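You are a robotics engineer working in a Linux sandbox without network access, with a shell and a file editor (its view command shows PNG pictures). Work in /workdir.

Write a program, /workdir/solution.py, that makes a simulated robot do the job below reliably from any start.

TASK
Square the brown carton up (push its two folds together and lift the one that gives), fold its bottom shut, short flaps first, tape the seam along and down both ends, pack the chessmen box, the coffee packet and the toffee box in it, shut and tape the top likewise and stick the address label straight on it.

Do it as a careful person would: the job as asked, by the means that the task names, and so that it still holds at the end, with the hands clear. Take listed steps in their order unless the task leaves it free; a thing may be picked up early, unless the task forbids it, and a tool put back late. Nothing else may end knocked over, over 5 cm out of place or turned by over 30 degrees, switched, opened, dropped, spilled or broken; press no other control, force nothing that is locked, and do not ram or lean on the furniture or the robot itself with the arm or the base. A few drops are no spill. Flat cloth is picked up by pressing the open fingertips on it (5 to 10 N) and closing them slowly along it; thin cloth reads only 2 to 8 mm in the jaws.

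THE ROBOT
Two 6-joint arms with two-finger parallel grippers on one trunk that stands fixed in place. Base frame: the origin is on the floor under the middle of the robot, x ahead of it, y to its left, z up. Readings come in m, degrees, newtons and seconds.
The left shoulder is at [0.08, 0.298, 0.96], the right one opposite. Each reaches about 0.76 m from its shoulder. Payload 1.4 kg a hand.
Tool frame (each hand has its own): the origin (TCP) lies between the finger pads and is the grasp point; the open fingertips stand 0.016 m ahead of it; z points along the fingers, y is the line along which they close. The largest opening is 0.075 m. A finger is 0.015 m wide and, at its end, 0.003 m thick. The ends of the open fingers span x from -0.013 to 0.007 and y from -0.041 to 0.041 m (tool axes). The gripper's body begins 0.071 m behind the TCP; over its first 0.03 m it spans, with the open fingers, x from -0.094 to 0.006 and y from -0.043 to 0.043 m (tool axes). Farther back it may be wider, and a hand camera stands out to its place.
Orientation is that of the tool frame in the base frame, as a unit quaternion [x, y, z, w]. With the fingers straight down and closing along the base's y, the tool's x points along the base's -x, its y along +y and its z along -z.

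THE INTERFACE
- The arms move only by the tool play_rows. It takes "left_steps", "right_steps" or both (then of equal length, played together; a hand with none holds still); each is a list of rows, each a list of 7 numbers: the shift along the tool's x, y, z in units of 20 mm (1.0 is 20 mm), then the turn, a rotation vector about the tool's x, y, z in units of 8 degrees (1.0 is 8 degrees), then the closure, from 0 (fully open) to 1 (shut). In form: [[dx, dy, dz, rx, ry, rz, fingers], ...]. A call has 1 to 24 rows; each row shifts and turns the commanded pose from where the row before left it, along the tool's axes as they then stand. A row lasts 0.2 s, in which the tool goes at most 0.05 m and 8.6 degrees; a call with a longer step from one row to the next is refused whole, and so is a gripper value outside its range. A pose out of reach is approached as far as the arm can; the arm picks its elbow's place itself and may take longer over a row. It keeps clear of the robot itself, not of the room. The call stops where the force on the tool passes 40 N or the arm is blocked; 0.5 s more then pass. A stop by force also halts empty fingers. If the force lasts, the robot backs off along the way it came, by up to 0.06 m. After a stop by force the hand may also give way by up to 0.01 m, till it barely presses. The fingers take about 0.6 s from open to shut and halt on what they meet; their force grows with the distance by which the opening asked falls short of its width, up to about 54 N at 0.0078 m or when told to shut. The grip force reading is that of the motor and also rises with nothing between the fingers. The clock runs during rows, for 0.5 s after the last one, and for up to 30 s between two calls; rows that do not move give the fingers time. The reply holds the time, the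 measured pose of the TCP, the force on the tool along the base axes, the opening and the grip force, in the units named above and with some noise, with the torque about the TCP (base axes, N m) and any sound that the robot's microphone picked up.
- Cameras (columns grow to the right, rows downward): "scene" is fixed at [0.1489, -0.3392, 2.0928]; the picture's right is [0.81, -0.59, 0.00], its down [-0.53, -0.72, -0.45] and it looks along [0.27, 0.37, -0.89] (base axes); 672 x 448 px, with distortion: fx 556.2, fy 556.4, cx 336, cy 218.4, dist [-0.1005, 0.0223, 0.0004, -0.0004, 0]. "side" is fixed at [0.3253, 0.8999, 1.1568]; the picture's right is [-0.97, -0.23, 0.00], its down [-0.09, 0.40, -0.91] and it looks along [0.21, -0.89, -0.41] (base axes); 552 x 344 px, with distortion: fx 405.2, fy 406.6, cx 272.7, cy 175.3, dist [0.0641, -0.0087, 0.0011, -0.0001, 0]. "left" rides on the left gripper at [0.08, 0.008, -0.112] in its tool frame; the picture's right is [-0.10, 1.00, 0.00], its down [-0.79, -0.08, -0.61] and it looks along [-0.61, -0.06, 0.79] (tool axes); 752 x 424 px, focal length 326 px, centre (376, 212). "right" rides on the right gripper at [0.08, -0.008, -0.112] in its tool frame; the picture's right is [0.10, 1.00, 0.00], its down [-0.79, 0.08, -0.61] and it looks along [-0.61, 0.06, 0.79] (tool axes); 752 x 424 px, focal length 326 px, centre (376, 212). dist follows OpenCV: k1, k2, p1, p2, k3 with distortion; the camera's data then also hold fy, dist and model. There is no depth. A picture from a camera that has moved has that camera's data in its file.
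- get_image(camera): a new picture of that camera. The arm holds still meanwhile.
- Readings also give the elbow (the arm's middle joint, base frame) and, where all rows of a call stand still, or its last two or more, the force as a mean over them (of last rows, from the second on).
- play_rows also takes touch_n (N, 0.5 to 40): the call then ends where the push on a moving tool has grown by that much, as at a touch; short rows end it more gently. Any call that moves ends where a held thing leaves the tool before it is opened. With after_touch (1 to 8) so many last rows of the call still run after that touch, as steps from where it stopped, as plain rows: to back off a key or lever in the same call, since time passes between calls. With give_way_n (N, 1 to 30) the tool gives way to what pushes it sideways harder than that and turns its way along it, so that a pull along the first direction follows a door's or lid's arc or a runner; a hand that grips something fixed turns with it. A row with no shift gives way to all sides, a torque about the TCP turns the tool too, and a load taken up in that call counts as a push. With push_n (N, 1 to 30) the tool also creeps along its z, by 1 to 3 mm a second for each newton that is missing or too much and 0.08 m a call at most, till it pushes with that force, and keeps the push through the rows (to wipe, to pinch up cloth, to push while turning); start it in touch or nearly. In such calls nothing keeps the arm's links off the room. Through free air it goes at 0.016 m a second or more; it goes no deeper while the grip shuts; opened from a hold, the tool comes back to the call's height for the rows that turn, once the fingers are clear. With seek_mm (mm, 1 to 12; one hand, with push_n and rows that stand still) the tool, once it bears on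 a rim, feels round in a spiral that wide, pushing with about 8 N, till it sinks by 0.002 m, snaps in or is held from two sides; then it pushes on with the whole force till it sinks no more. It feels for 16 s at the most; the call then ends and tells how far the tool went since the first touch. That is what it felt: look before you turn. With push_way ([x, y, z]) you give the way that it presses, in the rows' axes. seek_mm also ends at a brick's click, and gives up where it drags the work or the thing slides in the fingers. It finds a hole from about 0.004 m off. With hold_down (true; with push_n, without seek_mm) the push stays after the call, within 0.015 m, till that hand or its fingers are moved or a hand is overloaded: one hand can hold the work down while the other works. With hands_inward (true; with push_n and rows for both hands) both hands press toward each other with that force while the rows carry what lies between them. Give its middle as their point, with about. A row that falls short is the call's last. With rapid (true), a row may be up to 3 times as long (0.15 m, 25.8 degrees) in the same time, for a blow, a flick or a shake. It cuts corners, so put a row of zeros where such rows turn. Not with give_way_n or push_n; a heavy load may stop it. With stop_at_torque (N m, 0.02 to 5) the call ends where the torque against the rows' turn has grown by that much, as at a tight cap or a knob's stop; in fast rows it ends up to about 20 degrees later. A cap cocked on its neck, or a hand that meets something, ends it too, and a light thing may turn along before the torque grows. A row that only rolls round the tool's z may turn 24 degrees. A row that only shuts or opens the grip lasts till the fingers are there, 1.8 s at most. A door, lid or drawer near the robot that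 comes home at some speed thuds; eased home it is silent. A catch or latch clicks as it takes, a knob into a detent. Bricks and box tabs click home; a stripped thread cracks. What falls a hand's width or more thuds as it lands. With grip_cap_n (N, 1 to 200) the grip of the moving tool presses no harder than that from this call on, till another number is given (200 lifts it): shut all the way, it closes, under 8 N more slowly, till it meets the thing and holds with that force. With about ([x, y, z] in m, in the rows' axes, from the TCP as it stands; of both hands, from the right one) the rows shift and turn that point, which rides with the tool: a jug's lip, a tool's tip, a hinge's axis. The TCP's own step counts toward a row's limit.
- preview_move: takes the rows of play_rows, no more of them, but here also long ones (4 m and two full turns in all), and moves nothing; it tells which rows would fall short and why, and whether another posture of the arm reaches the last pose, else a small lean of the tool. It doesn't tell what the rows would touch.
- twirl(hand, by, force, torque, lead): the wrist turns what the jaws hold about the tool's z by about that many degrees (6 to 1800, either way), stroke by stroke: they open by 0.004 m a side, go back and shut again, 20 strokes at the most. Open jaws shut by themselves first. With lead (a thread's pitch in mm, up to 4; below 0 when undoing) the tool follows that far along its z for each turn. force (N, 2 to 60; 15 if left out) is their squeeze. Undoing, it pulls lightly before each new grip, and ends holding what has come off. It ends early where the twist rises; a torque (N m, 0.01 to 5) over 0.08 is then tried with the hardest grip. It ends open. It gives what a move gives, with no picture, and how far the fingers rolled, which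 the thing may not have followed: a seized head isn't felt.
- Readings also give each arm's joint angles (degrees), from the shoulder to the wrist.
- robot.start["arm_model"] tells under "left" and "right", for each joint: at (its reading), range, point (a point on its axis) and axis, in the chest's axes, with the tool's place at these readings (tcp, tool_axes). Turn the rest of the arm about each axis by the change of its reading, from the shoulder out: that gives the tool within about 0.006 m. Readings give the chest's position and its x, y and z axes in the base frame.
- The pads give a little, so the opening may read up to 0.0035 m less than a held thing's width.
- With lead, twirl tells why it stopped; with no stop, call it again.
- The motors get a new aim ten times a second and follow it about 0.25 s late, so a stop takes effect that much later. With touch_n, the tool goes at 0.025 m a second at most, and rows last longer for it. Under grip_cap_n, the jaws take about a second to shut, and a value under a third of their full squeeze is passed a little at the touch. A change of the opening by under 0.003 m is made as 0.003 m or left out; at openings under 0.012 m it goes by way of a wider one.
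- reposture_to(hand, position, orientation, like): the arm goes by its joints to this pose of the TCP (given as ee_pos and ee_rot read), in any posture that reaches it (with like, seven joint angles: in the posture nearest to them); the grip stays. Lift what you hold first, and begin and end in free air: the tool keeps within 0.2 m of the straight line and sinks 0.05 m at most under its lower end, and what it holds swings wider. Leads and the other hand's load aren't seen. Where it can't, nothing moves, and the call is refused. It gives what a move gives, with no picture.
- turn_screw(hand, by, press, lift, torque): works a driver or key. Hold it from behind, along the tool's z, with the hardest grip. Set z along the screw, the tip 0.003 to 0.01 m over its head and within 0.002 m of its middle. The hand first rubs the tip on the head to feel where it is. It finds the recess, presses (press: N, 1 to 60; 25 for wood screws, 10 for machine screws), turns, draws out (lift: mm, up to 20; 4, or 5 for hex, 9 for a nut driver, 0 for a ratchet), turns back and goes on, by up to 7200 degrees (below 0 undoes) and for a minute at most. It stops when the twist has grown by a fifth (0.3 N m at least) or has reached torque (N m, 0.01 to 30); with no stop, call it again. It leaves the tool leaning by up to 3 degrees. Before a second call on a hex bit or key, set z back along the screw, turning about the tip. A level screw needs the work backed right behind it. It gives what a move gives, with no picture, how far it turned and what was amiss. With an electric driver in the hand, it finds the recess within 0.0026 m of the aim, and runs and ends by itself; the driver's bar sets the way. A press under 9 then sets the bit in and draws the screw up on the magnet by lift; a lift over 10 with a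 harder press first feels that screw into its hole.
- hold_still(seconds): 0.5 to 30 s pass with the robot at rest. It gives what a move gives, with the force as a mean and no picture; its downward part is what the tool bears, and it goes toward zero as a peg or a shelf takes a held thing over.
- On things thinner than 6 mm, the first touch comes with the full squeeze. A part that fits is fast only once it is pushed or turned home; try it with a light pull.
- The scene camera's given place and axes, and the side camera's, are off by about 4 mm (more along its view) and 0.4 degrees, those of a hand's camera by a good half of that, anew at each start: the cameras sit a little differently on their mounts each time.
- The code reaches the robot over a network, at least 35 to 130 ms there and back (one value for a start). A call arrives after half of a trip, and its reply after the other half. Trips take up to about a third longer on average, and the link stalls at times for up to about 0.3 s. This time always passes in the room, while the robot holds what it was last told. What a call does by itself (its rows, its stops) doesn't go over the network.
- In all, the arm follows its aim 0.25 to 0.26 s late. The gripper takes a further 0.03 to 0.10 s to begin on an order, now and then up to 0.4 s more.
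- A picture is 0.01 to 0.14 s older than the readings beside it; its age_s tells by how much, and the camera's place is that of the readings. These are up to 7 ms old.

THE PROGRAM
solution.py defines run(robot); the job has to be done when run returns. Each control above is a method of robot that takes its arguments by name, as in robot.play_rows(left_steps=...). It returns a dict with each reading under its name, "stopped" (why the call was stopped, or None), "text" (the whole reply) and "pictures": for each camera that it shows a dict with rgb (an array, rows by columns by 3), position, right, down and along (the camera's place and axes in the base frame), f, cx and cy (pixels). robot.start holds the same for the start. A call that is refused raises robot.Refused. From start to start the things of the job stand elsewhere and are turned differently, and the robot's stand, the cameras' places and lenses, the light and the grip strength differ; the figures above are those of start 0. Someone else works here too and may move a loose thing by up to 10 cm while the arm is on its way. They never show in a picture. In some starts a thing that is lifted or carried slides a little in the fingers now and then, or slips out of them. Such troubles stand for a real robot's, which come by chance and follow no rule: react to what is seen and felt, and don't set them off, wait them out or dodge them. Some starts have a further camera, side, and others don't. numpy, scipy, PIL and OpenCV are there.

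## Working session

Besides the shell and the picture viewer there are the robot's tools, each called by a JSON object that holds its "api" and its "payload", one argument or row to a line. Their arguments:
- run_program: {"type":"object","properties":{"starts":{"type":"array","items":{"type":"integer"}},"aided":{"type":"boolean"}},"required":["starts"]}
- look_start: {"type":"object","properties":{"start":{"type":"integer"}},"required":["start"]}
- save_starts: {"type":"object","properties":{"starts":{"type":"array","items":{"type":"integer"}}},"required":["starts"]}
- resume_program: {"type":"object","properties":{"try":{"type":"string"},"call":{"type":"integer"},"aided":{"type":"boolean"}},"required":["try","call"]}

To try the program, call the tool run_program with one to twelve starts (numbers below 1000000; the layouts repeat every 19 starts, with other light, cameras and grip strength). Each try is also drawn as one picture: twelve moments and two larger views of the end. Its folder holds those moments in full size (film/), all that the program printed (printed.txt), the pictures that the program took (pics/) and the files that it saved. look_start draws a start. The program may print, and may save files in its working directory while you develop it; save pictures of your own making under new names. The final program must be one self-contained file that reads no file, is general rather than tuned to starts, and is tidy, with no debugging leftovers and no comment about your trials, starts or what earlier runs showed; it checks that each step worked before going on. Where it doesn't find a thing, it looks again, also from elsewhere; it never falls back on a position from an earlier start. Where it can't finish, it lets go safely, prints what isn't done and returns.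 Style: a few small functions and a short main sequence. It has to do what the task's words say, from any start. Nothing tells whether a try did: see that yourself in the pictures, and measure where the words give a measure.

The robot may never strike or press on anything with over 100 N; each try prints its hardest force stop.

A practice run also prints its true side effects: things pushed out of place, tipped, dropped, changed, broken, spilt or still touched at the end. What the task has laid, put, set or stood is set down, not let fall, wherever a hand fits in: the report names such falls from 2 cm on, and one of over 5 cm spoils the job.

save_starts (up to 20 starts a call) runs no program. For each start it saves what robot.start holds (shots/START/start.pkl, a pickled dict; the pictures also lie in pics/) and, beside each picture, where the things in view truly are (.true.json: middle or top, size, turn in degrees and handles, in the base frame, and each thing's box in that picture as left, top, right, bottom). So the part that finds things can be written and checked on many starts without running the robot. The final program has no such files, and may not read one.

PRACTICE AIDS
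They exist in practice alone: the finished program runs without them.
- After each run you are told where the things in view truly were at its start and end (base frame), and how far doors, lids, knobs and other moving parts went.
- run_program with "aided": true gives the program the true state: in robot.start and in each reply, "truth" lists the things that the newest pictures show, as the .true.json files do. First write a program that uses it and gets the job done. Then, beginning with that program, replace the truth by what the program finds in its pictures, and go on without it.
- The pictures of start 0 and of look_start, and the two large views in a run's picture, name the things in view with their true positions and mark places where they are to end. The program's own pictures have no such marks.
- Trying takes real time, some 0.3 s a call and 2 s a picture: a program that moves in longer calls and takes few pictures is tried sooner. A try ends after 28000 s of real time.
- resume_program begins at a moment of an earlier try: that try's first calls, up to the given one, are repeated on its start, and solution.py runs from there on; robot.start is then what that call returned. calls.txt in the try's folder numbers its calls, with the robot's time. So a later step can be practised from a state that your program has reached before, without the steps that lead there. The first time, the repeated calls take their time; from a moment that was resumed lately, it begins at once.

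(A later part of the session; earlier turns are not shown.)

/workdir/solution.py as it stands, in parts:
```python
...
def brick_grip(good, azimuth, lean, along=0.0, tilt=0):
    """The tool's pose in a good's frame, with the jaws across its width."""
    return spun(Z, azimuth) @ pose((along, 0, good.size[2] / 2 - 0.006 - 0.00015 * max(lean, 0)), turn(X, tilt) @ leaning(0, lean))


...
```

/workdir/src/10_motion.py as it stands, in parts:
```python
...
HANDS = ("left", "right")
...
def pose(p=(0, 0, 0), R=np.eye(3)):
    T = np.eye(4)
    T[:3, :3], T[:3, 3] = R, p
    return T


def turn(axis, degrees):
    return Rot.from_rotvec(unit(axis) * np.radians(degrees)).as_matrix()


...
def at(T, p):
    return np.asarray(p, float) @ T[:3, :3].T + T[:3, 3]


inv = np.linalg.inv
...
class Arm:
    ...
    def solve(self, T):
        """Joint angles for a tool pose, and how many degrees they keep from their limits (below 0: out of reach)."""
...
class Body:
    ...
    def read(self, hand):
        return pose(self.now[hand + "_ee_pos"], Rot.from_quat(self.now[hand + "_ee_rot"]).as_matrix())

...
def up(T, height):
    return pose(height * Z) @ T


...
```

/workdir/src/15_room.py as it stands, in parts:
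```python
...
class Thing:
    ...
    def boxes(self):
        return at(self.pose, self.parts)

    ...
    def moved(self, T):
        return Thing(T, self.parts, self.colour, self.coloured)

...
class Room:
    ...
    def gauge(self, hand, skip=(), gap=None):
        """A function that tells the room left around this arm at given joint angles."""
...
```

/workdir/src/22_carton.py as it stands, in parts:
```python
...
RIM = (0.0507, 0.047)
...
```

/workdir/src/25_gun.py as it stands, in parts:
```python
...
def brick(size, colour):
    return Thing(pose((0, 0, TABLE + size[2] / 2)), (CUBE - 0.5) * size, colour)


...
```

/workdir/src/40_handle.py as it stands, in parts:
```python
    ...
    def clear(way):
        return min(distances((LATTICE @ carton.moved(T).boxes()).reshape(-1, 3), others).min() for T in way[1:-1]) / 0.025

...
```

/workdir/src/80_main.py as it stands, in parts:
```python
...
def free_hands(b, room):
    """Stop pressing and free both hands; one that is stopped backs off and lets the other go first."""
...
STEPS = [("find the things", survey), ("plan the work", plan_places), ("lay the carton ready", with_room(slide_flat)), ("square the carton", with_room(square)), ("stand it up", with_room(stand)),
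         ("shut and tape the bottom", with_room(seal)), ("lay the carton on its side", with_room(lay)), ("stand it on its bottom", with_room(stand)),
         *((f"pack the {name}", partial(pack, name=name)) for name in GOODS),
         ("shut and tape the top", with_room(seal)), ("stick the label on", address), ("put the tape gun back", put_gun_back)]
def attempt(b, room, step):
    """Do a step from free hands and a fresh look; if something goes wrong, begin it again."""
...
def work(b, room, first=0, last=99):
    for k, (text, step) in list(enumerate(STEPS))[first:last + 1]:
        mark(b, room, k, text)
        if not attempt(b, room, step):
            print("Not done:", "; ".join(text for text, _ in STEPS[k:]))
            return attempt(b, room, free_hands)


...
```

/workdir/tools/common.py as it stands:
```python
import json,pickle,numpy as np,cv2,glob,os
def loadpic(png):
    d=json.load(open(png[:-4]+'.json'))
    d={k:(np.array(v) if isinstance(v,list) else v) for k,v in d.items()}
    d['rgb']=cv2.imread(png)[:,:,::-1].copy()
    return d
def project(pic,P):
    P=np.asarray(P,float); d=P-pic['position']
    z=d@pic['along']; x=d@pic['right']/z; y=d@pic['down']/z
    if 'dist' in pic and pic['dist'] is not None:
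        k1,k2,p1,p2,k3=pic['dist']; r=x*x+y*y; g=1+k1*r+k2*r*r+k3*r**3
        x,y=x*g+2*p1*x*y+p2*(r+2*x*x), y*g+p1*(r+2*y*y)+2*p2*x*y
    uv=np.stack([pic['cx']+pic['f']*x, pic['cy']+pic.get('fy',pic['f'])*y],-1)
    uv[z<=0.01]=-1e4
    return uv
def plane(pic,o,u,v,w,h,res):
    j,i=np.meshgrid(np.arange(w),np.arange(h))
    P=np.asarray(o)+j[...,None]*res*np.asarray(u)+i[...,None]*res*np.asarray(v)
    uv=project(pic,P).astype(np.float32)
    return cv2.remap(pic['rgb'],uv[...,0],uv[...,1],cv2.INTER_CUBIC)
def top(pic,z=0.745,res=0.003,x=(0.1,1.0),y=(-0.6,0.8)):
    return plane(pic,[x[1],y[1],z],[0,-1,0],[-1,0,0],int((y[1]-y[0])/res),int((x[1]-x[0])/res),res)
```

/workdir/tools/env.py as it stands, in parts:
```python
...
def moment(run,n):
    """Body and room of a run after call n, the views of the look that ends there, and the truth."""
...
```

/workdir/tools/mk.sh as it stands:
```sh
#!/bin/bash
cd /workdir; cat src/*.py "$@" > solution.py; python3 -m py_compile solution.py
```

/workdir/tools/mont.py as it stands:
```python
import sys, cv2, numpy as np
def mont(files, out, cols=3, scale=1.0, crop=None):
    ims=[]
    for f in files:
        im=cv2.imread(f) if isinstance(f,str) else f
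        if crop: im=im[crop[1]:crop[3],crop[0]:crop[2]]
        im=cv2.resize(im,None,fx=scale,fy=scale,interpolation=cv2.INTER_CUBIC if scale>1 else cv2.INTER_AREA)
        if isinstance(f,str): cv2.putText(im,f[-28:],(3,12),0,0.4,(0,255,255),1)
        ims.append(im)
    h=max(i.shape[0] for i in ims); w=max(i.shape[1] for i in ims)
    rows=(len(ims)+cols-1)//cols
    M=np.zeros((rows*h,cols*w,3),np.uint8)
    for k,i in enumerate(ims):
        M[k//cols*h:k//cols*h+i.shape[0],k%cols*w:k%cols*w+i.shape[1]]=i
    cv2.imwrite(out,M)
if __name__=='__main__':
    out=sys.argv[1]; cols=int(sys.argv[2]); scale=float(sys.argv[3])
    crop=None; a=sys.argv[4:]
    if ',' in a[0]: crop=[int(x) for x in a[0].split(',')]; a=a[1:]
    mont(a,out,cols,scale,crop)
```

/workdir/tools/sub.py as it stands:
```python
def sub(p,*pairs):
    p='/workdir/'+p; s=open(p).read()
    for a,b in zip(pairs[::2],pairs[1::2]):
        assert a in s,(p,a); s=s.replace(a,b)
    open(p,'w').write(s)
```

```bash
cd /workdir && cut -c1-170 runs/121_start170/printed.txt | head -30; sed -n 90,140p tools/env.py
```

```text
== 8 pack the chessmen box #328 t=589 cpu=0
  see #335 carton met=0.91/2 [0.402 0.106 0.794] yaw=48.7 z=1.00 a=92 un=[90 90 90 90] ov=[2 3 2 1] err=[-6  1  1] 0.7 a-1
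  see #335 coffee met=1.02/1 [ 0.68  -0.075  0.76 ] yaw=-97 err=[-8  3  0] -0.4
  bring right 0 [0.402 0.106 0.794] yaw=48.7 z=1.00 a=92 un=[90 90 90 90] ov=[2 3 2 1] -> [0.38 0.24] (1.0, 0.04)
  see #340 carton met=0.94/1 [0.402 0.106 0.794] yaw=48.8 z=1.00 a=91 un=[90 90 90 90] ov=[3 3 2 1] err=[-6  1  1] 0.9 a-1
 held #342 [0.408 0.103 0.793] yaw=48.9 z=1.00 a=93 un=[90 90 90 90] ov=[2 1 1 0] | r [-1  0  2] 0d F=[1 1 3] o=2.5 
  see #349 carton met=0.96/1 [0.379 0.245 0.794] yaw=49.5 z=1.00 a=92 un=[90 90 90 90] ov=[3 3 2 1] err=[-6  3  1] 1.2 a-1
 gripped #358  | l [-4  0 -2] 1d F=[ 4 -1  0] o=54.8 
dropped chessmen box snap
Trouble: test drop
   at pack/shift/pick #361 [75.0, 75.0] snap
  see #369 carton met=0.89/1 [0.379 0.246 0.794] yaw=48.9 z=1.00 a=92 un=[90 90 90 90] ov=[3 4 1 0] err=[-5  3  1] 0.6 a-1
  see #369 coffee met=0.99/1 [ 0.68  -0.075  0.76 ] yaw=-97 err=[-8  3  0] -0.3
 gripped #376  | l [-2  1  0] 0d F=[-1  0  1] o=54.8 
 put #379  | l [-2 -1  2] 0d F=[ 0 -1  0] o=54.8 
 gripped #393  | l [-2  2  0] 0d F=[-2  1  0] o=54.8 
  see #400 carton met=0.80/1 [0.379 0.246 0.794] yaw=48.7 z=1.00 a=92 un=[90 90 90 90] ov=[3 4 1 0] err=[-6  3  1] 0.6 a-1
 down #402 [0.385 0.242 0.793] yaw=48.3 z=1.00 a=93 un=[90 90 90 90] ov=[1 1 1 0] | l [-1 -1  1] 0d F=[-3  0  3] o=54.8 
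    inside ches [-23 -33 -19] y-0 t13
                                                                                                                                                                          
    for h in HANDS: b.arm[h].adjust(C[0][h][0],np.r_[C[0][h][1],0,0,0])
    W=pickle.load(open('/workdir/v/worlds.pkl','rb'))[s]
    room.things={n:Carton(P,2) if n=='carton' else MODELS[n].moved(P) if n in MODELS else Thing(P,p) for n,(P,p) in W.items()}
    room.things['chessmen box']=true_things(truth0(s))['chessmen box']
    room.things['feeder']=Thing(room.things['label'].pose,FEEDER)
    return b,room
def why(room,ways,skip=('carton','gun',*GOODS),gap=0.075):
    out=[]
    for h,P in ways.items():
        g=room.gauge(h,(*skip,*HANDS),gap); out.append(h[0]+': '+' '.join(f"{min(m,80-abs(q[4]-90)):.0f}/{min(99,g(q)*1000):.0f}" for q,m in map(room.body.arm[h].solve,P)))
    return ' | '.join(out)
def moment(run,n):
    """Body and room of a run after call n, the views of the look that ends there, and the truth."""
    d=sorted(glob.glob(f'/workdir/runs/{run}*'))[0]; st=revive(pickle.loads(pickle.load(open(d+'/states.pkl','rb'))[n]))
    [a.adjust(a.offset,np.r_[a.shift,0,0,0]) for a in st["body"]["arm"].values() if hasattr(a,"shift")]
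    b=object.__new__(Body); vars(b).update(st['body']); room=Room(b); vars(room).update(st['room'])
    L=pickle.load(open(d+'/log.pkl','rb')); I=[r for r in L if r['name']=='get_image']
    files=sorted(glob.glob(d+'/pics/*.png'),key=lambda f:int(os.path.basename(f).split('_')[0]))[-len(I):]; V=[]; T={}
    for r in L:
        if r['n']>n: break
        if 'left_ee_pos' in r: b.now=r
        T.update({t['name']:t for t in r.get('truth') or []})
        V=V+[(r['args']['camera'],files[[i['n'] for i in I].index(r['n'])])] if r['name']=='get_image' and files else []
    views=[]
    for c,f in V: b.picture=lambda c:loadpic(f); views.append(View(b,c)); views[-1].file=f
    b.robot=type('R',(),dict(truth=list(T.values()),n=n)); return b,room,views,T
def crop(view,p,r=0.2,w=330,im=None):
    """A square cut-out around a point."""
    im=cv2.imread(view.file) if im is None else im; u=view.project(np.array(p,float)); s=view.focal[0]*r/view.local(p)[2]
    return cv2.warpAffine(im,np.array([[2*s/w,0,u[0]-s],[0,2*s/w,u[1]-s]]),(w,w),flags=cv2.WARP_INVERSE_MAP|cv2.INTER_CUBIC)
def crops(moments,r=0.2,w=330,name='carton',cols=None):
    ims=[]
    for run,n in moments:
        b,room,V,T=moment(run,n); t=truly(b,name) or room.things[name]
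        ims+=[cv2.putText(crop(v,t.pose[:3,3],r,w),f'{run[-2:]} #{n} {v.camera}',(3,12),0,0.45,(0,255,255),1) for v in V]
    sheet(ims,cols or len(V),w)
def calls(run,a,z):
    d=sorted(glob.glob(f'/workdir/runs/{run}*'))[0]
    return [r for r in pickle.load(open(d+'/log.pkl','rb')) if a<=r['n']<=z]
_world=world
def world(s):
    if s<19: return _world(s)
    st=revive(pickle.load(open(f'/workdir/v/states/{s}.pkl','rb'))); b=Body(Fake(s%19)); vars(b).update(st['body']); room=Room(b); vars(room).update(st['room'])
    room.things={n:MODELS[n].moved(t.pose) if n in MODELS else t for n,t in room.things.items()}
    return b,room
def plan(room,extra=(),s=600):
    """Top view."""
    im=np.full((int(0.9*s),int(1.4*s),3),255,np.uint8); px=lambda p:np.int32(np.c_[(0.85-p[:,1])*s,(1-p[:,0])*s])
    for x in np.arange(0.2,1,0.1): cv2.putText(im,f'{x:.1f}',(0,int((1-x)*s)+4),0,0.35,(0,0,0))
    for y in np.arange(-0.5,0.85,0.1): cv2.putText(im,f'{y:.1f}',(int((0.85-y)*s)-8,10),0,0.35,(0,0,0))
    for col,D in (((0,160,0),room.places),((0,0,0),room.things),((0,0,255),dict(enumerate(extra)))):
```

```bash
cd /workdir && cat > /tmp/f.py <<'E'
exec(open('tools/env.py').read())
import time
b,room,V,T=moment('121_start170',400)
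room.held.clear(); c=room.things['carton']; print(c, room.things.keys())
def opts(good):
    return [(hand, brick_grip(good, az, lean, -end*(good.size[0]/2-0.025), tilt), (hand[0],az,lean,end,tilt)) for hand,az,lean,end,tilt in product(HANDS,(0,180),range(-30,51,10),(0,1,-1),(0,-10,10))]
name='coffee packet'
for size in ((0.105,0.056,0.04),):
  for x,y,yaw in product((-0.055,-0.024,0.02,0.05),(-0.035,0,0.035),(0,20,45)):
    good=brick(size,'red').moved(c.pose@pose((x,y,size[2]/2-RIM[1]),turn(Z,yaw)))
    if (np.abs(at(inv(c.pose),good.boxes()[0])[:,:2])>(0.111,0.076)).any(): continue
    room.things[name]=good
    G={h:room.gauge(h,(name,*HANDS),0.075) for h in HANDS}
    out=[]
    for hand,grip,tag in opts(good):
        S=[b.arm[hand].solve(up(good.pose@grip,z)) for z in (0,0.055)]
        if min(m for q,m in S)>3 and min(80-abs(q[4]-90) for q,m in S)>3:
            out.append((round(1000*min(G[hand](q) for q,m in S)),tag))
    print(x,y,yaw,sorted(out)[::-1][:4])
E
python3 /tmp/f.py
```

```text
[0.379 0.246 0.794] yaw=48.7 z=1.00 a=92 un=[90 90 90 90] ov=[3 4 1 0] dict_keys(['carton', 'table', 'leaflet', 'gun', 'label', 'feeder', 'chessmen box', 'coffee packet', 'toffee box'])
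-0.055 -0.035 0 [(-9, ('r', 0, 30, 0, 0)), (-9, ('r', 0, 30, -1, 0)), (-9, ('l', 180, 10, 1, 0)), (-9, ('l', 0, 30, 0, 0))]
-0.055 0 0 [(1, ('l', 0, 0, 1, -10)), (-1, ('l', 0, 10, 1, -10)), (-1, ('l', 0, -10, 1, -10)), (-2, ('l', 0, 10, 1, 0))]
-0.055 0.035 0 [(-8, ('r', 0, 30, 0, 0)), (-8, ('l', 0, 30, 0, 0)), (-8, ('l', 0, 30, -1, 0)), (-8, ('l', 0, 20, 0, 0))]
-0.024 -0.035 0 [(-9, ('r', 0, 40, -1, 0)), (-9, ('r', 0, 30, 1, 0)), (-9, ('r', 0, 30, 0, 0)), (-9, ('l', 180, 10, 0, 0))]
-0.024 0 0 [(3, ('l', 0, 0, -1, -10)), (2, ('l', 180, -10, 1, 10)), (-1, ('l', 0, 30, 0, 0)), (-1, ('l', 0, 30, 0, -10))]
-0.024 0 20 [(-2, ('r', 0, 40, -1, 0)), (-3, ('l', 180, 40, -1, 10)), (-5, ('r', 0, 40, -1, 10)), (-5, ('l', 180, 40, -1, 0))]
-0.024 0 45 [(-4, ('l', 180, 30, 0, 0)), (-5, ('l', 180, 30, 0, 10)), (-5, ('l', 0, 30, 0, 10)), (-6, ('r', 0, 30, 1, -10))]
-0.024 0.035 0 [(-8, ('r', 0, 40, -1, 0)), (-8, ('r', 0, 30, 1, 0)), (-8, ('l', 180, -10, 1, 0)), (-8, ('l', 0, 40, -1, 0))]
0.02 -0.035 0 [(-9, ('r', 0, 50, 0, 0)), (-9, ('r', 0, 40, 1, 0)), (-9, ('r', 0, 40, 0, 0)), (-9, ('l', 180, 0, -1, 0))]
0.02 0 0 [(1, ('l', 180, -20, 0, 10)), (-1, ('r', 0, 40, 1, 0)), (-1, ('l', 0, 10, 0, -10)), (-2, ('r', 0, 40, 1, -10))]
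0.02 0 20 [(-2, ('l', 180, 10, 1, 10)), (-2, ('l', 0, 30, 1, -10)), (-3, ('l', 0, 0, 1, 0)), (-4, ('r', 0, 40, 1, -10))]
0.02 0 45 [(-3, ('l', 180, 20, 0, 10)), (-5, ('r', 0, 40, 0, -10)), (-5, ('l', 180, 30, 0, 10)), (-5, ('l', 0, 30, 0, 10))]
0.02 0.035 0 [(-8, ('r', 0, 50, 0, 0)), (-8, ('r', 0, 40, 1, 0)), (-8, ('l', 180, -10, -1, 0)), (-8, ('l', 180, -20, 0, 0))]
0.05 -0.035 0 [(-9, ('r', 0, 50, 1, 0)), (-9, ('r', 0, 40, 1, 0)), (-9, ('l', 180, -10, -1, 0)), (-9, ('l', 180, -20, -1, 0))]
0.05 0 0 [(2, ('l', 180, -20, -1, 10)), (0, ('l', 0, 10, 1, -10)), (-1, ('l', 0, 10, 1, 0)), (-2, ('l', 0, 50, -1, -10))]
0.05 0 20 [(-2, ('l', 180, 0, 0, 10)), (-3, ('l', 180, 10, 0, 10)), (-5, ('l', 180, 20, -1, 10)), (-6, ('l', 180, 10, 1, 0))]
0.05 0 45 [(-3, ('l', 180, 30, 0, 10)), (-3, ('l', 180, 20, 0, 10)), (-6, ('l', 0, 20, 1, -10)), (-7, ('l', 180, 10, 1, 10))]
0.05 0.035 0 [(-8, ('l', 180, -20, -1, 0)), (-8, ('l', 0, 50, -1, 0)), (-8, ('l', 0, 40, 1, 0)), (-8, ('l', 0, 40, -1, 0))]
```

```bash
cd /workdir && python3 - <<'E'
exec(open('tools/sub.py').read())
sub('src/80_main.py','''            print("Not done:", "; ".join(text for text, _ in STEPS[k:]))
            return attempt(b, room, free_hands)
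''','''            with suppress(Trouble, b.robot.Refused):
                free_hands(b, room)
            return print("Not done:", "; ".join(text for text, _ in STEPS[k:]))
''')
E
tools/mk.sh exp/noside.py && tail -12 solution.py
```

```text
        print("".join(l[:150] + "\n" for l in traceback.format_exc().split("\n") if "~~" not in l and "^^" not in l))
    pickle.dump(robot.log, open("log.pkl", "wb"))
    pickle.dump({**robot.states, robot.n: pickle.dumps(snapshot(b, room, None))}, open("states.pkl", "wb"))
    print(" " * 3000)


_run = run


def run(robot):
    robot.start["pictures"].pop("side", None)
    _run(robot)
```

{"api": "run_program", "payload": {
  "starts": [172,173,174,177,178,186,187,190,194,195,198,201],
  "aided": true
}}

```text
start 172: the program ran to its end; ended at 1095 s after 609 calls; force stops 0; side effects: none; picture: runs/122_start172/film.png
truly, at the start (base frame, m): brown carton middle [0.392, 0.188, 0.742], turned -102.0 degrees; chessmen box middle [0.379, -0.135, 0.761], turned -167.0 degrees; brown carton inside top [0.349, 0.198, 0.818], turned -102.0 degrees; coffee packet middle [0.606, -0.16, 0.76], turned 125.0 degrees; toffee box middle [0.546, 0.026, 0.757], turned -64.0 degrees; address label middle [0.371, -0.307, 0.815], turned -82.0 degrees; brown carton right wall middle [0.354, 0.007, 0.744], turned to 2.0 degrees (shut 90.0, open 0.0); brown carton right bottom flap middle [0.271, 0.025, 0.744], turned to -0.0 degrees (shut 90.0, open 0.0); brown carton back wall middle [0.361, 0.042, 0.751], turned to 178.0 degrees (shut 90.0, open 0.0); brown carton back bottom flap middle [0.274, 0.06, 0.751], turned to 0.0 degrees (shut 90.0, open 0.0); brown carton right top flap middle [0.437, -0.01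, 0.744], turned to -0.0 degrees (shut 90.0, open 0.0); brown carton front bottom flap middle [0.306, 0.207, 0.742], turned to 0.0 degrees (shut 90.0, open 0.0); brown carton left bottom flap middle [0.317, 0.24, 0.748], turned to 0.0 degrees (shut 90.0, open 0.0); brown carton back top flap middle [0.448, 0.023, 0.751], turned to 0.0 degrees (shut 90.0, open 0.0); brown carton left wall middle [0.4, 0.223, 0.748], turned to 2.0 degrees (shut 90.0, open 0.0); label feeder middle [0.397, -0.304, 0.777], turned -82.0 degrees
truly, at the end (base frame, m): brown carton middle [0.466, 0.056, 0.792], turned -134.0 degrees; chessmen box middle [0.422, 0.057, 0.768], turned -137.0 degrees; brown carton inside top [0.41, 0.109, 0.748], turned -134.0 degrees; coffee packet middle [0.368, 0.101, 0.767], turned 46.0 degrees; toffee box middle [0.39, 0.088, 0.805], turned 47.0 degrees; address label middle [0.426, 0.084, 0.845], turned -44.0 degrees; brown carton back top flap middle [0.378, 0.131, 0.843], turned to 90.3 degrees (shut 90.0, open 0.0); brown carton left top flap middle [0.46, 0.159, 0.839], turned to 90.2 degrees (shut 90.0, open 0.0); brown carton back wall middle [0.35, 0.157, 0.792], turned to 92.6 degrees (shut 90.0, open 0.0); red tape gun middle [0.387, 0.475, 0.769], turned 10.0 degrees; label feeder middle [0.397, -0.304, 0.777], turned -82.0 degrees; brown carton left wall middle [0.485, 0.188, 0.792], turned to 87.4 degrees (shut 90.0, open 0.0); brown carton front top flap middle [0.438, 0.082, 0.843], turned to 90.3 degrees (shut 90.0, open 0.0); brown carton right top flap middle [0.356, 0.054, 0.839], turned to 90.0 degrees (shut 90.0, open 0.0); brown carton back bottom flap middle [0.378, 0.131, 0.742], turned to 90.0 degrees (shut 90.0, open 0.0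); brown carton left bottom flap middle [0.46, 0.159, 0.745], turned to 89.7 degrees (shut 90.0, open 0.0)
truly, parts that move: brown carton right wall turns from 90 (shut) to 0 (open) degrees: 2 at the start, 2 to 135 on the way, 87.4 at the end; brown carton right bottom flap turns from 90 (shut) to 0 (open) degrees: -0 at the start, -0 to 96.7 on the way, 89.7 at the end; brown carton back wall turns from 90 (shut) to 0 (open) degrees: 178 at the start, 45 to 178 on the way, 92.6 at the end; brown carton back bottom flap turns from 90 (shut) to 0 (open) degrees: 0 at the start, -10.8 to 90.3 on the way, 90 at the end; brown carton right top flap turns from 90 (shut) to 0 (open) degrees: -0 at the start, -0 to 92.3 on the way, 90 at the end; brown carton front bottom flap turns from 90 (shut) to 0 (open) degrees: 0 at the start, -0.4 to 90.3 on the way, 90 at the end; brown carton left bottom flap turns from 90 (shut) to 0 (open) degrees: 0 at the start, 0 to 146.2 on the way, 89.7 at the end; brown carton back top flap turns from 90 (shut) to 0 (open) degrees: 0 at the start, -4.6 to 90.3 on the way, 90.3 at the end

start 173: the program ran to its end; ended at 1095 s after 593 calls; force stops 0; side effects: none; picture: runs/122_start173/film.png
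truly, at the start (base frame, m): brown carton middle [0.425, 0.188, 0.742], turned -109.0 degrees; chessmen box middle [0.546, -0.163, 0.761], turned -128.0 degrees; brown carton inside top [0.383, 0.203, 0.818], turned -109.0 degrees; coffee packet middle [0.624, -0.369, 0.76], turned 175.0 degrees; toffee box middle [0.6, 0.111, 0.757], turned -96.0 degrees; address label middle [0.309, -0.162, 0.815], turned -92.0 degrees; brown carton front bottom flap middle [0.341, 0.217, 0.742], turned to 0.0 degrees (shut 90.0, open 0.0); brown carton left bottom flap middle [0.356, 0.249, 0.748], turned to 0.0 degrees (shut 90.0, open 0.0); label feeder middle [0.335, -0.162, 0.777], turned -92.0 degrees; brown carton left wall middle [0.436, 0.222, 0.748], turned to 2.0 degrees (shut 90.0, open 0.0); brown carton right bottom flap middle [0.285, 0.04, 0.744], turned to -0.0 degrees (shut 90.0, open 0.0); brown carton back bottom flap middle [0.293, 0.075, 0.751], turned to 0.0 degrees (shut 90.0, open 0.0); brown carton right wall middle [0.366, 0.013, 0.744], turned to 2.0 degrees (shut 90.0, open 0.0); brown carton back wall middle [0.377, 0.046, 0.751], turned to 178.0 degrees (shut 90.0, open 0.0); brown carton left top flap middle [0.517, 0.195, 0.748], turned to 0.0 degrees (shut 90.0, open 0.0); brown carton front top flap middle [0.509, 0.16, 0.742], turned to 0.0 degrees (shut 90.0, open 0.0)
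truly, at the end (base frame, m): brown carton middle [0.474, 0.056, 0.792], turned -132.0 degrees; chessmen box middle [0.434, 0.059, 0.768], turned -134.0 degrees; brown carton inside top [0.416, 0.107, 0.748], turned -132.0 degrees; coffee packet middle [0.378, 0.102, 0.767], turned -134.0 degrees; toffee box middle [0.399, 0.084, 0.805], turned -131.0 degrees; address label middle [0.43, 0.082, 0.845], turned -42.0 degrees; brown carton back top flap middle [0.383, 0.128, 0.843], turned to 90.3 degrees (shut 90.0, open 0.0); brown carton left top flap middle [0.464, 0.159, 0.838], turned to 91.4 degrees (shut 90.0, open 0.0); brown carton back wall middle [0.355, 0.153, 0.792], turned to 92.4 degrees (shut 90.0, open 0.0); label feeder middle [0.342, -0.161, 0.777], turned -89.0 degrees; red tape gun middle [0.481, 0.424, 0.769], turned -3.0 degrees; brown carton left wall middle [0.488, 0.188, 0.792], turned to 87.6 degrees (shut 90.0, open 0.0); brown carton front top flap middle [0.445, 0.081, 0.843], turned to 90.3 degrees (shut 90.0, open 0.0); brown carton right top flap middle [0.364, 0.05, 0.839], turned to 90.0 degrees (shut 90.0, open 0.0); brown carton back bottom flap middle [0.383, 0.128, 0.742], turned to 90.0 degrees (shut 90.0, open 0.0); brown carton right wall middle [0.34, 0.021, 0.792], turned to 87.6 degrees (shut 90.0, open 0.0)
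truly, parts that move: brown carton front bottom flap turns from 90 (shut) to 0 (open) degrees: 0 at the start, -1.5 to 90.3 on the way, 90 at the end; brown carton left bottom flap turns from 90 (shut) to 0 (open) degrees: 0 at the start, 0 to 145.4 on the way, 89.7 at the end; brown carton left wall turns from 90 (shut) to 0 (open) degrees: 2 at the start, 2 to 135 on the way, 87.6 at the end; brown carton right bottom flap turns from 90 (shut) to 0 (open) degrees: -0 at the start, -0 to 95.2 on the way, 89.7 at the end; brown carton back bottom flap turns from 90 (shut) to 0 (open) degrees: 0 at the start, -11.3 to 90.3 on the way, 90 at the end; brown carton right wall turns from 90 (shut) to 0 (open) degrees: 2 at the start, 2 to 135 on the way, 87.6 at the end; brown carton back wall turns from 90 (shut) to 0 (open) degrees: 178 at the start, 45 to 178 on the way, 92.4 at the end; brown carton left top flap turns from 90 (shut) to 0 (open) degrees: 0 at the start, 0 to 151.5 on the way, 91.4 at the end

start 174: the program ran to its end; ended at 670 s after 366 calls; force stops 0; side effects: none; picture: runs/122_start174/film.png
truly, at the start (base frame, m): brown carton middle [0.431, 0.234, 0.742], turned -87.0 degrees; chessmen box middle [0.481, -0.118, 0.761], turned -4.0 degrees; brown carton inside top [0.386, 0.231, 0.818], turned -87.0 degrees; coffee packet middle [0.539, -0.245, 0.76], turned -29.0 degrees; toffee box middle [0.281, -0.108, 0.757], turned 12.0 degrees; address label middle [0.356, -0.275, 0.815], turned -88.0 degrees; brown carton front bottom flap middle [0.342, 0.229, 0.742], turned to 0.0 degrees (shut 90.0, open 0.0); brown carton left bottom flap middle [0.344, 0.264, 0.748], turned to 0.0 degrees (shut 90.0, open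 0.0); brown carton left wall middle [0.429, 0.269, 0.748], turned to 2.0 degrees (shut 90.0, open 0.0); brown carton back bottom flap middle [0.35, 0.079, 0.751], turned to 0.0 degrees (shut 90.0, open 0.0); label feeder middle [0.382, -0.274, 0.777], turned -88.0 degrees; brown carton back wall middle [0.439, 0.084, 0.751], turned to 178.0 degrees (shut 90.0, open 0.0); brown carton right bottom flap middle [0.356, 0.044, 0.744], turned to -0.0 degrees (shut 90.0, open 0.0); brown carton right wall middle [0.441, 0.049, 0.744], turned to 2.0 degrees (shut 90.0, open 0.0); brown carton left top flap middle [0.514, 0.273, 0.748], turned to 0.0 degrees (shut 90.0, open 0.0); brown carton front top flap middle [0.52, 0.238, 0.742], turned to 0.0 degrees (shut 90.0, open 0.0)
truly, at the end (base frame, m): brown carton middle [0.433, 0.197, 0.792], turned -132.0 degrees; chessmen box middle [0.653, -0.353, 0.761], turned -1.0 degrees; brown carton inside top [0.376, 0.248, 0.748], turned -132.0 degrees; coffee packet middle [0.539, -0.245, 0.76], turned -29.0 degrees; toffee box middle [0.281, -0.108, 0.757], turned 12.0 degrees; address label middle [0.356, -0.275, 0.815], turned -88.0 degrees; brown carton back top flap middle [0.315, 0.293, 0.881], turned to 1.2 degrees (shut 90.0, open 0.0); brown carton left top flap middle [0.447, 0.328, 0.877], turned to 1.2 degrees (shut 90.0, open 0.0); brown carton back wall middle [0.314, 0.294, 0.792], turned to 92.6 degrees (shut 90.0, open 0.0); brown carton right top flap middle [0.299, 0.162, 0.877], turned to 0.0 degrees (shut 90.0, open 0.0); brown carton front top flap middle [0.433, 0.197, 0.881], turned to 0.5 degrees (shut 90.0, open 0.0); brown carton left wall middle [0.448, 0.329, 0.792], turned to 87.4 degrees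 (shut 90.0, open 0.0); brown carton back bottom flap middle [0.343, 0.268, 0.742], turned to 90.2 degrees (shut 90.0, open 0.0); brown carton right wall middle [0.299, 0.162, 0.792], turned to 87.4 degrees (shut 90.0, open 0.0); brown carton left bottom flap middle [0.424, 0.299, 0.746], turned to 89.9 degrees (shut 90.0, open 0.0); label feeder middle [0.382, -0.274, 0.777], turned -88.0 degrees
truly, parts that move: brown carton front bottom flap turns from 90 (shut) to 0 (open) degrees: 0 at the start, -1 to 90.4 on the way, 90.2 at the end; brown carton left bottom flap turns from 90 (shut) to 0 (open) degrees: 0 at the start, 0 to 151.5 on the way, 89.9 at the end; brown carton left wall turns from 90 (shut) to 0 (open) degrees: 2 at the start, 2 to 135 on the way, 87.4 at the end; brown carton back bottom flap turns from 90 (shut) to 0 (open) degrees: 0 at the start, -11.7 to 90.3 on the way, 90.2 at the end; brown carton back wall turns from 90 (shut) to 0 (open) degrees: 178 at the start, 45 to 178 on the way, 92.6 at the end; brown carton right bottom flap turns from 90 (shut) to 0 (open) degrees: -0 at the start, -0 to 99.3 on the way, 89.9 at the end; brown carton right wall turns from 90 (shut) to 0 (open) degrees: 2 at the start, 2 to 135 on the way, 87.4 at the end; brown carton left top flap turns from 90 (shut) to 0 (open) degrees: 0 at the start, 0 to 2.5 on the way, 1.2 at the end

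start 177: the program ran to its end; ended at 1027 s after 578 calls; force stops 0; side effects: none; picture: runs/122_start177/film.png
truly, at the start (base frame, m): brown carton middle [0.425, 0.29, 0.742], turned -90.0 degrees; chessmen box middle [0.52, -0.074, 0.761], turned -93.0 degrees; brown carton inside top [0.38, 0.29, 0.818], turned -90.0 degrees; coffee packet middle [0.557, -0.246, 0.76], turned 148.0 degrees; toffee box middle [0.608, 0.238, 0.757], turned 69.0 degrees; address label middle [0.355, -0.155, 0.815], turned -90.0 degrees; brown carton left bottom flap middle [0.34, 0.325, 0.748], turned to 0.0 degrees (shut 90.0, open 0.0); brown carton front bottom flap middle [0.336, 0.29, 0.742], turned to 0.0 degrees (shut 90.0, open 0.0); brown carton left wall middle [0.425, 0.325, 0.748], turned to 2.0 degrees (shut 90.0, open 0.0); brown carton left top flap middle [0.51, 0.325, 0.748], turned to 0.0 degrees (shut 90.0, open 0.0); brown carton back bottom flap middle [0.336, 0.14, 0.751], turned to 0.0 degrees (shut 90.0, open 0.0); brown carton front top flap middle [0.514, 0.29, 0.742], turned to 0.0 degrees (shut 90.0, open 0.0); brown carton back wall middle [0.425, 0.14, 0.751], turned to 178.0 degrees (shut 90.0, open 0.0); label feeder middle [0.381, -0.155, 0.777], turned -90.0 degrees; brown carton right wall middle [0.425, 0.105, 0.744], turned to 2.0 degrees (shut 90.0, open 0.0); brown carton back top flap middle [0.514, 0.14, 0.751], turned to 0.0 degrees (shut 90.0, open 0.0)
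truly, at the end (base frame, m): brown carton middle [0.477, 0.057, 0.792], turned -135.0 degrees; chessmen box middle [0.435, 0.062, 0.768], turned 42.0 degrees; brown carton inside top [0.422, 0.111, 0.748], turned -135.0 degrees; coffee packet middle [0.388, 0.111, 0.766], turned -135.0 degrees; toffee box middle [0.408, 0.097, 0.806], turned -135.0 degrees; address label middle [0.435, 0.088, 0.845], turned -44.0 degrees; brown carton back top flap middle [0.393, 0.136, 0.843], turned to 90.3 degrees (shut 90.0, open 0.0); brown carton back wall middle [0.365, 0.163, 0.792], turned to 91.0 degrees (shut 90.0, open 0.0); brown carton left top flap middle [0.473, 0.162, 0.839], turned to 90.0 degrees (shut 90.0, open 0.0); label feeder middle [0.381, -0.154, 0.777], turned -90.0 degrees; brown carton left wall middle [0.499, 0.19, 0.792], turned to 89.0 degrees (shut 90.0, open 0.0); brown carton front top flap middle [0.449, 0.084, 0.843], turned to 90.3 degrees (shut 90.0, open 0.0); brown carton right top flap middle [0.369, 0.058, 0.839], turned to 90.0 degrees (shut 90.0, open 0.0); brown carton back bottom flap middle [0.393, 0.136, 0.742], turned to 90.0 degrees (shut 90.0, open 0.0); brown carton left bottom flap middle [0.473, 0.162, 0.745], turned to 89.7 degrees (shut 90.0, open 0.0); brown carton right wall middle [0.342, 0.03, 0.792], turned to 89.0 degrees (shut 90.0, open 0.0)
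truly, parts that move: brown carton left bottom flap turns from 90 (shut) to 0 (open) degrees: 0 at the start, 0 to 142.1 on the way, 89.7 at the end; brown carton front bottom flap turns from 90 (shut) to 0 (open) degrees: 0 at the start, -0.2 to 90.3 on the way, 90 at the end; brown carton left wall turns from 90 (shut) to 0 (open) degrees: 2 at the start, 2 to 135 on the way, 89 at the end; brown carton left top flap turns from 90 (shut) to 0 (open) degrees: 0 at the start, 0 to 144.4 on the way, 90 at the end; brown carton back bottom flap turns from 90 (shut) to 0 (open) degrees: 0 at the start, -10.7 to 90.3 on the way, 90 at the end; brown carton front top flap turns from 90 (shut) to 0 (open) degrees: 0 at the start, -10.6 to 90.3 on the way, 90.3 at the end; brown carton back wall turns from 90 (shut) to 0 (open) degrees: 178 at the start, 45 to 178 on the way, 91 at the end; brown carton right wall turns from 90 (shut) to 0 (open) degrees: 2 at the start, 2 to 135 on the way, 89 at the end

start 178: the program ran to its end; ended at 1147 s after 629 calls; force stops 0; side effects: none; picture: runs/122_start178/film.png
truly, at the start (base frame, m): chessmen box middle [0.506, -0.302, 0.761], turned -9.0 degrees; brown carton inside top [0.28, 0.129, 0.818], turned -43.0 degrees; coffee packet middle [0.605, -0.117, 0.76], turned -26.0 degrees; toffee box middle [0.466, -0.136, 0.757], turned -14.0 degrees; address label middle [0.257, -0.204, 0.815], turned -85.0 degrees; label feeder middle [0.283, -0.202, 0.777], turned -85.0 degrees; brown carton front bottom flap middle [0.25, 0.096, 0.742], turned to 0.0 degrees (shut 90.0, open 0.0); brown carton left bottom flap middle [0.227, 0.123, 0.748], turned to 0.0 degrees (shut 90.0, open 0.0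); brown carton back bottom flap middle [0.359, -0.006, 0.751], turned to 0.0 degrees (shut 90.0, open 0.0); brown carton back wall middle [0.42, 0.058, 0.751], turned to 178.0 degrees (shut 90.0, open 0.0); brown carton left wall middle [0.285, 0.185, 0.748], turned to 2.0 degrees (shut 90.0, open 0.0); brown carton right bottom flap middle [0.387, -0.028, 0.744], turned to -0.0 degrees (shut 90.0, open 0.0); brown carton right wall middle [0.445, 0.034, 0.744], turned to 2.0 degrees (shut 90.0, open 0.0); brown carton front top flap middle [0.372, 0.226, 0.742], turned to 0.0 degrees (shut 90.0, open 0.0); brown carton left top flap middle [0.343, 0.247, 0.748], turned to 0.0 degrees (shut 90.0, open 0.0); brown carton back top flap middle [0.481, 0.123, 0.751], turned to 0.0 degrees (shut 90.0, open 0.0)
truly, at the end (base frame, m): brown carton middle [0.471, 0.068, 0.792], turned -132.0 degrees; chessmen box middle [0.427, 0.068, 0.768], turned 45.0 degrees; brown carton inside top [0.414, 0.119, 0.748], turned -132.0 degrees; coffee packet middle [0.372, 0.113, 0.767], turned -134.0 degrees; toffee box middle [0.389, 0.094, 0.805], turned -131.0 degrees; address label middle [0.427, 0.097, 0.845], turned -43.0 degrees; brown carton back top flap middle [0.381, 0.14, 0.843], turned to 90.3 degrees (shut 90.0, open 0.0); label feeder middle [0.303, -0.195, 0.777], turned -75.0 degrees; brown carton left top flap middle [0.462, 0.17, 0.837], turned to 93.0 degrees (shut 90.0, open 0.0); brown carton back wall middle [0.352, 0.166, 0.792], turned to 92.6 degrees (shut 90.0, open 0.0); brown carton left wall middle [0.487, 0.2, 0.792], turned to 87.4 degrees (shut 90.0, open 0.0); red tape gun middle [0.4, 0.517, 0.769], turned 28.0 degrees; brown carton front top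 flap middle [0.442, 0.093, 0.843], turned to 90.3 degrees (shut 90.0, open 0.0); brown carton right top flap middle [0.361, 0.063, 0.839], turned to 90.0 degrees (shut 90.0, open 0.0); brown carton back bottom flap middle [0.381, 0.14, 0.742], turned to 90.0 degrees (shut 90.0, open 0.0); brown carton left bottom flap middle [0.462, 0.17, 0.745], turned to 89.7 degrees (shut 90.0, open 0.0)
truly, parts that move: brown carton front bottom flap turns from 90 (shut) to 0 (open) degrees: 0 at the start, 0 to 90.4 on the way, 90 at the end; brown carton left bottom flap turns from 90 (shut) to 0 (open) degrees: 0 at the start, 0 to 149.6 on the way, 89.7 at the end; brown carton back bottom flap turns from 90 (shut) to 0 (open) degrees: 0 at the start, -11.3 to 90.3 on the way, 90 at the end; brown carton back wall turns from 90 (shut) to 0 (open) degrees: 178 at the start, 45 to 178 on the way, 92.6 at the end; brown carton left wall turns from 90 (shut) to 0 (open) degrees: 2 at the start, 2 to 135 on the way, 87.4 at the end; brown carton right bottom flap turns from 90 (shut) to 0 (open) degrees: -0 at the start, -0 to 99 on the way, 89.7 at the end; brown carton right wall turns from 90 (shut) to 0 (open) degrees: 2 at the start, 2 to 135 on the way, 87.4 at the end; brown carton front top flap turns from 90 (shut) to 0 (open) degrees: 0 at the start, -10.4 to 90.4 on the way, 90.3 at the end

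start 186: the program ran to its end; ended at 1107 s after 644 calls; force stops 0; side effects: none; picture: runs/122_start186/film.png
truly, at the start (base frame, m): brown carton middle [0.361, 0.16, 0.742], turned -94.0 degrees; chessmen box middle [0.568, -0.095, 0.761], turned 19.0 degrees; brown carton inside top [0.316, 0.163, 0.818], turned -94.0 degrees; coffee packet middle [0.734, -0.145, 0.76], turned -36.0 degrees; toffee box middle [0.624, 0.149, 0.757], turned 42.0 degrees; address label middle [0.431, -0.261, 0.815], turned -95.0 degrees; brown carton front bottom flap middle [0.272, 0.166, 0.742], turned to 0.0 degrees (shut 90.0, open 0.0); brown carton left bottom flap middle [0.278, 0.2, 0.748], turned to 0.0 degrees (shut 90.0, open 0.0); brown carton left wall middle [0.363, 0.195, 0.748], turned to 2.0 degrees (shut 90.0, open 0.0); brown carton back bottom flap middle [0.262, 0.016, 0.751], turned to 0.0 degrees (shut 90.0, open 0.0); brown carton back wall middle [0.351, 0.01, 0.751], turned to 178.0 degrees (shut 90.0, open 0.0); brown carton left top flap middle [0.448, 0.189, 0.748], turned to 0.0 degrees (shut 90.0, open 0.0); brown carton front top flap middle [0.449, 0.154, 0.742], turned to 0.0 degrees (shut 90.0, open 0.0); brown carton right bottom flap middle [0.264, -0.019, 0.744], turned to -0.0 degrees (shut 90.0, open 0.0); brown carton right wall middle [0.349, -0.025, 0.744], turned to 2.0 degrees (shut 90.0, open 0.0); brown carton back top flap middle [0.44, 0.005, 0.751], turned to 0.0 degrees (shut 90.0, open 0.0)
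truly, at the end (base frame, m): brown carton middle [0.465, 0.062, 0.792], turned -133.0 degrees; chessmen box middle [0.421, 0.063, 0.768], turned -135.0 degrees; brown carton inside top [0.408, 0.114, 0.748], turned -133.0 degrees; coffee packet middle [0.372, 0.112, 0.766], turned -134.0 degrees; toffee box middle [0.393, 0.095, 0.806], turned -133.0 degrees; address label middle [0.425, 0.095, 0.845], turned -42.0 degrees; brown carton back top flap middle [0.375, 0.135, 0.843], turned to 90.3 degrees (shut 90.0, open 0.0); brown carton left top flap middle [0.457, 0.165, 0.837], turned to 93.0 degrees (shut 90.0, open 0.0); brown carton back wall middle [0.347, 0.161, 0.792], turned to 92.6 degrees (shut 90.0, open 0.0); brown carton left wall middle [0.481, 0.194, 0.792], turned to 87.4 degrees (shut 90.0, open 0.0); label feeder middle [0.457, -0.264, 0.777], turned -95.0 degrees; brown carton front top flap middle [0.436, 0.088, 0.843], turned to 90.3 degrees (shut 90.0, open 0.0); brown carton right top flap middle [0.355, 0.058, 0.839], turned to 90.0 degrees (shut 90.0, open 0.0); brown carton back bottom flap middle [0.375, 0.135, 0.742], turned to 90.0 degrees (shut 90.0, open 0.0); brown carton left bottom flap middle [0.457, 0.165, 0.745], turned to 89.7 degrees (shut 90.0, open 0.0); brown carton right wall middle [0.33, 0.029, 0.792], turned to 87.4 degrees (shut 90.0, open 0.0)
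truly, parts that move: brown carton front bottom flap turns from 90 (shut) to 0 (open) degrees: 0 at the start, 0 to 90.3 on the way, 90 at the end; brown carton left bottom flap turns from 90 (shut) to 0 (open) degrees: 0 at the start, 0 to 147.5 on the way, 89.7 at the end; brown carton left wall turns from 90 (shut) to 0 (open) degrees: 2 at the start, 2 to 135 on the way, 87.4 at the end; brown carton back bottom flap turns from 90 (shut) to 0 (open) degrees: 0 at the start, -11.4 to 90.3 on the way, 90 at the end; brown carton back wall turns from 90 (shut) to 0 (open) degrees: 178 at the start, 45 to 178 on the way, 92.6 at the end; brown carton left top flap turns from 90 (shut) to 0 (open) degrees: 0 at the start, 0 to 153.8 on the way, 93 at the end; brown carton front top flap turns from 90 (shut) to 0 (open) degrees: 0 at the start, -10.4 to 90.4 on the way, 90.3 at the end; brown carton right bottom flap turns from 90 (shut) to 0 (open) degrees: -0 at the start, -0 to 95.9 on the way, 89.7 at the end

start 187: the program ran to its end; ended at 1069 s after 609 calls; force stops 0; side effects: none; picture: runs/122_start187/film.png
truly, at the start (base frame, m): chessmen box middle [0.528, -0.234, 0.761], turned 90.0 degrees; brown carton inside top [0.38, 0.19, 0.818], turned -90.0 degrees; coffee packet middle [0.655, -0.317, 0.76], turned -19.0 degrees; toffee box middle [0.601, 0.009, 0.757], turned 64.0 degrees; address label middle [0.355, -0.255, 0.815], turned -90.0 degrees; brown carton back bottom flap middle [0.336, 0.04, 0.751], turned to 0.0 degrees (shut 90.0, open 0.0); brown carton front bottom flap middle [0.336, 0.19, 0.742], turned to 0.0 degrees (shut 90.0, open 0.0); brown carton right bottom flap middle [0.34, 0.005, 0.744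], turned to -0.0 degrees (shut 90.0, open 0.0); brown carton left bottom flap middle [0.34, 0.225, 0.748], turned to 0.0 degrees (shut 90.0, open 0.0); brown carton back wall middle [0.425, 0.04, 0.751], turned to 178.0 degrees (shut 90.0, open 0.0); label feeder middle [0.381, -0.255, 0.777], turned -90.0 degrees; brown carton right wall middle [0.425, 0.005, 0.744], turned to 2.0 degrees (shut 90.0, open 0.0); brown carton left wall middle [0.425, 0.225, 0.748], turned to 2.0 degrees (shut 90.0, open 0.0); brown carton back top flap middle [0.514, 0.04, 0.751], turned to 0.0 degrees (shut 90.0, open 0.0); brown carton front top flap middle [0.514, 0.19, 0.742], turned to 0.0 degrees (shut 90.0, open 0.0); brown carton left top flap middle [0.51, 0.225, 0.748], turned to 0.0 degrees (shut 90.0, open 0.0)
truly, at the end (base frame, m): brown carton middle [0.456, 0.062, 0.792], turned -134.0 degrees; chessmen box middle [0.416, 0.068, 0.768], turned 43.0 degrees; brown carton inside top [0.401, 0.115, 0.748], turned -134.0 degrees; coffee packet middle [0.364, 0.115, 0.767], turned -136.0 degrees; toffee box middle [0.383, 0.099, 0.805], turned -132.0 degrees; address label middle [0.417, 0.095, 0.845], turned -43.0 degrees; brown carton back top flap middle [0.374, 0.144, 0.843], turned to 90.3 degrees (shut 90.0, open 0.0); brown carton back wall middle [0.347, 0.17, 0.792], turned to 89.1 degrees (shut 90.0, open 0.0); brown carton left top flap middle [0.452, 0.17, 0.838], turned to 91.2 degrees (shut 90.0, open 0.0); label feeder middle [0.381, -0.255, 0.777], turned -90.0 degrees; brown carton left wall middle [0.479, 0.197, 0.792], turned to 90.9 degrees (shut 90.0, open 0.0); brown carton front top flap middle [0.429, 0.089, 0.843], turned to 90.3 degrees (shut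 90.0, open 0.0); brown carton right top flap middle [0.351, 0.063, 0.839], turned to 90.0 degrees (shut 90.0, open 0.0); red tape gun middle [0.51, 0.441, 0.769], turned 9.0 degrees; brown carton back bottom flap middle [0.374, 0.144, 0.742], turned to 90.0 degrees (shut 90.0, open 0.0); brown carton left bottom flap middle [0.452, 0.17, 0.745], turned to 89.7 degrees (shut 90.0, open 0.0)
truly, parts that move: brown carton back bottom flap turns from 90 (shut) to 0 (open) degrees: 0 at the start, -11.1 to 90.3 on the way, 90 at the end; brown carton front bottom flap turns from 90 (shut) to 0 (open) degrees: 0 at the start, 0 to 90.8 on the way, 90 at the end; brown carton right bottom flap turns from 90 (shut) to 0 (open) degrees: -0 at the start, -0 to 100.5 on the way, 89.7 at the end; brown carton left bottom flap turns from 90 (shut) to 0 (open) degrees: 0 at the start, 0 to 148.4 on the way, 89.7 at the end; brown carton back wall turns from 90 (shut) to 0 (open) degrees: 178 at the start, 45 to 178 on the way, 89.1 at the end; brown carton right wall turns from 90 (shut) to 0 (open) degrees: 2 at the start, 2 to 135 on the way, 90.9 at the end; brown carton left wall turns from 90 (shut) to 0 (open) degrees: 2 at the start, 2 to 135 on the way, 90.9 at the end; brown carton back top flap turns from 90 (shut) to 0 (open) degrees: 0 at the start, -3.4 to 90.4 on the way, 90.3 at the end

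start 190: the program ran to its end; ended at 1042 s after 582 calls; force stops 0; side effects: none; picture: runs/122_start190/film.png
truly, at the start (base frame, m): brown carton middle [0.493, 0.303, 0.742], turned -106.0 degrees; chessmen box middle [0.646, -0.042, 0.761], turned -18.0 degrees; brown carton inside top [0.45, 0.316, 0.818], turned -106.0 degrees; coffee packet middle [0.642, -0.203, 0.76], turned 158.0 degrees; toffee box middle [0.681, 0.186, 0.757], turned -172.0 degrees; address label middle [0.438, -0.089, 0.815], turned -84.0 degrees; brown carton back bottom flap middle [0.366, 0.184, 0.751], turned to 0.0 degrees (shut 90.0, open 0.0); brown carton front bottom flap middle [0.408, 0.328, 0.742], turned to 0.0 degrees (shut 90.0, open 0.0); brown carton left bottom flap middle [0.421, 0.361, 0.748], turned to 0.0 degrees (shut 90.0, open 0.0); brown carton back wall middle [0.452, 0.159, 0.751], turned to 178.0 degrees (shut 90.0, open 0.0); brown carton right wall middle [0.442, 0.125, 0.744], turned to 2.0 degrees (shut 90.0, open 0.0); brown carton left wall middle [0.503, 0.337, 0.748], turned to 2.0 degrees (shut 90.0, open 0.0); brown carton back top flap middle [0.537, 0.135, 0.751], turned to 0.0 degrees (shut 90.0, open 0.0); brown carton front top flap middle [0.579, 0.279, 0.742], turned to 0.0 degrees (shut 90.0, open 0.0); brown carton left top flap middle [0.585, 0.314, 0.748], turned to 0.0 degrees (shut 90.0, open 0.0); label feeder middle [0.464, -0.086, 0.777], turned -84.0 degrees
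truly, at the end (base frame, m): brown carton middle [0.466, 0.071, 0.792], turned -133.0 degrees; chessmen box middle [0.424, 0.075, 0.768], turned -136.0 degrees; brown carton inside top [0.41, 0.123, 0.748], turned -133.0 degrees; coffee packet middle [0.376, 0.123, 0.766], turned -134.0 degrees; toffee box middle [0.391, 0.101, 0.806], turned 46.0 degrees; address label middle [0.426, 0.101, 0.845], turned -43.0 degrees; brown carton back top flap middle [0.377, 0.145, 0.843], turned to 90.3 degrees (shut 90.0, open 0.0); brown carton left top flap middle [0.459, 0.174, 0.838], turned to 91.8 degrees (shut 90.0, open 0.0); brown carton back wall middle [0.349, 0.171, 0.792], turned to 92.5 degrees (shut 90.0, open 0.0); brown carton left wall middle [0.484, 0.203, 0.792], turned to 87.5 degrees (shut 90.0, open 0.0); brown carton front top flap middle [0.438, 0.097, 0.843], turned to 90.3 degrees (shut 90.0, open 0.0); brown carton right top flap middle [0.356, 0.068, 0.839], turned to 90.0 degrees (shut 90.0, open 0.0); label feeder middle [0.464, -0.086, 0.777], turned -84.0 degrees; brown carton back bottom flap middle [0.377, 0.145, 0.742], turned to 90.0 degrees (shut 90.0, open 0.0); brown carton left bottom flap middle [0.459, 0.174, 0.745], turned to 89.7 degrees (shut 90.0, open 0.0); brown carton right wall middle [0.332, 0.039, 0.792], turned to 87.5 degrees (shut 90.0, open 0.0)
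truly, parts that move: brown carton back bottom flap turns from 90 (shut) to 0 (open) degrees: 0 at the start, -11.4 to 90.3 on the way, 90 at the end; brown carton front bottom flap turns from 90 (shut) to 0 (open) degrees: 0 at the start, -0.5 to 90.4 on the way, 90 at the end; brown carton left bottom flap turns from 90 (shut) to 0 (open) degrees: 0 at the start, 0 to 152.6 on the way, 89.7 at the end; brown carton back wall turns from 90 (shut) to 0 (open) degrees: 178 at the start, 45 to 178 on the way, 92.5 at the end; brown carton right wall turns from 90 (shut) to 0 (open) degrees: 2 at the start, 2 to 135 on the way, 87.5 at the end; brown carton left wall turns from 90 (shut) to 0 (open) degrees: 2 at the start, 2 to 135 on the way, 87.5 at the end; brown carton back top flap turns from 90 (shut) to 0 (open) degrees: 0 at the start, -4.4 to 90.4 on the way, 90.3 at the end; brown carton front top flap turns from 90 (shut) to 0 (open) degrees: 0 at the start, -10.6 to 90.3 on the way, 90.3 at the end

start 194: the program ran to its end; ended at 1194 s after 660 calls; force stops 0; side effects: none; picture: runs/122_start194/film.png
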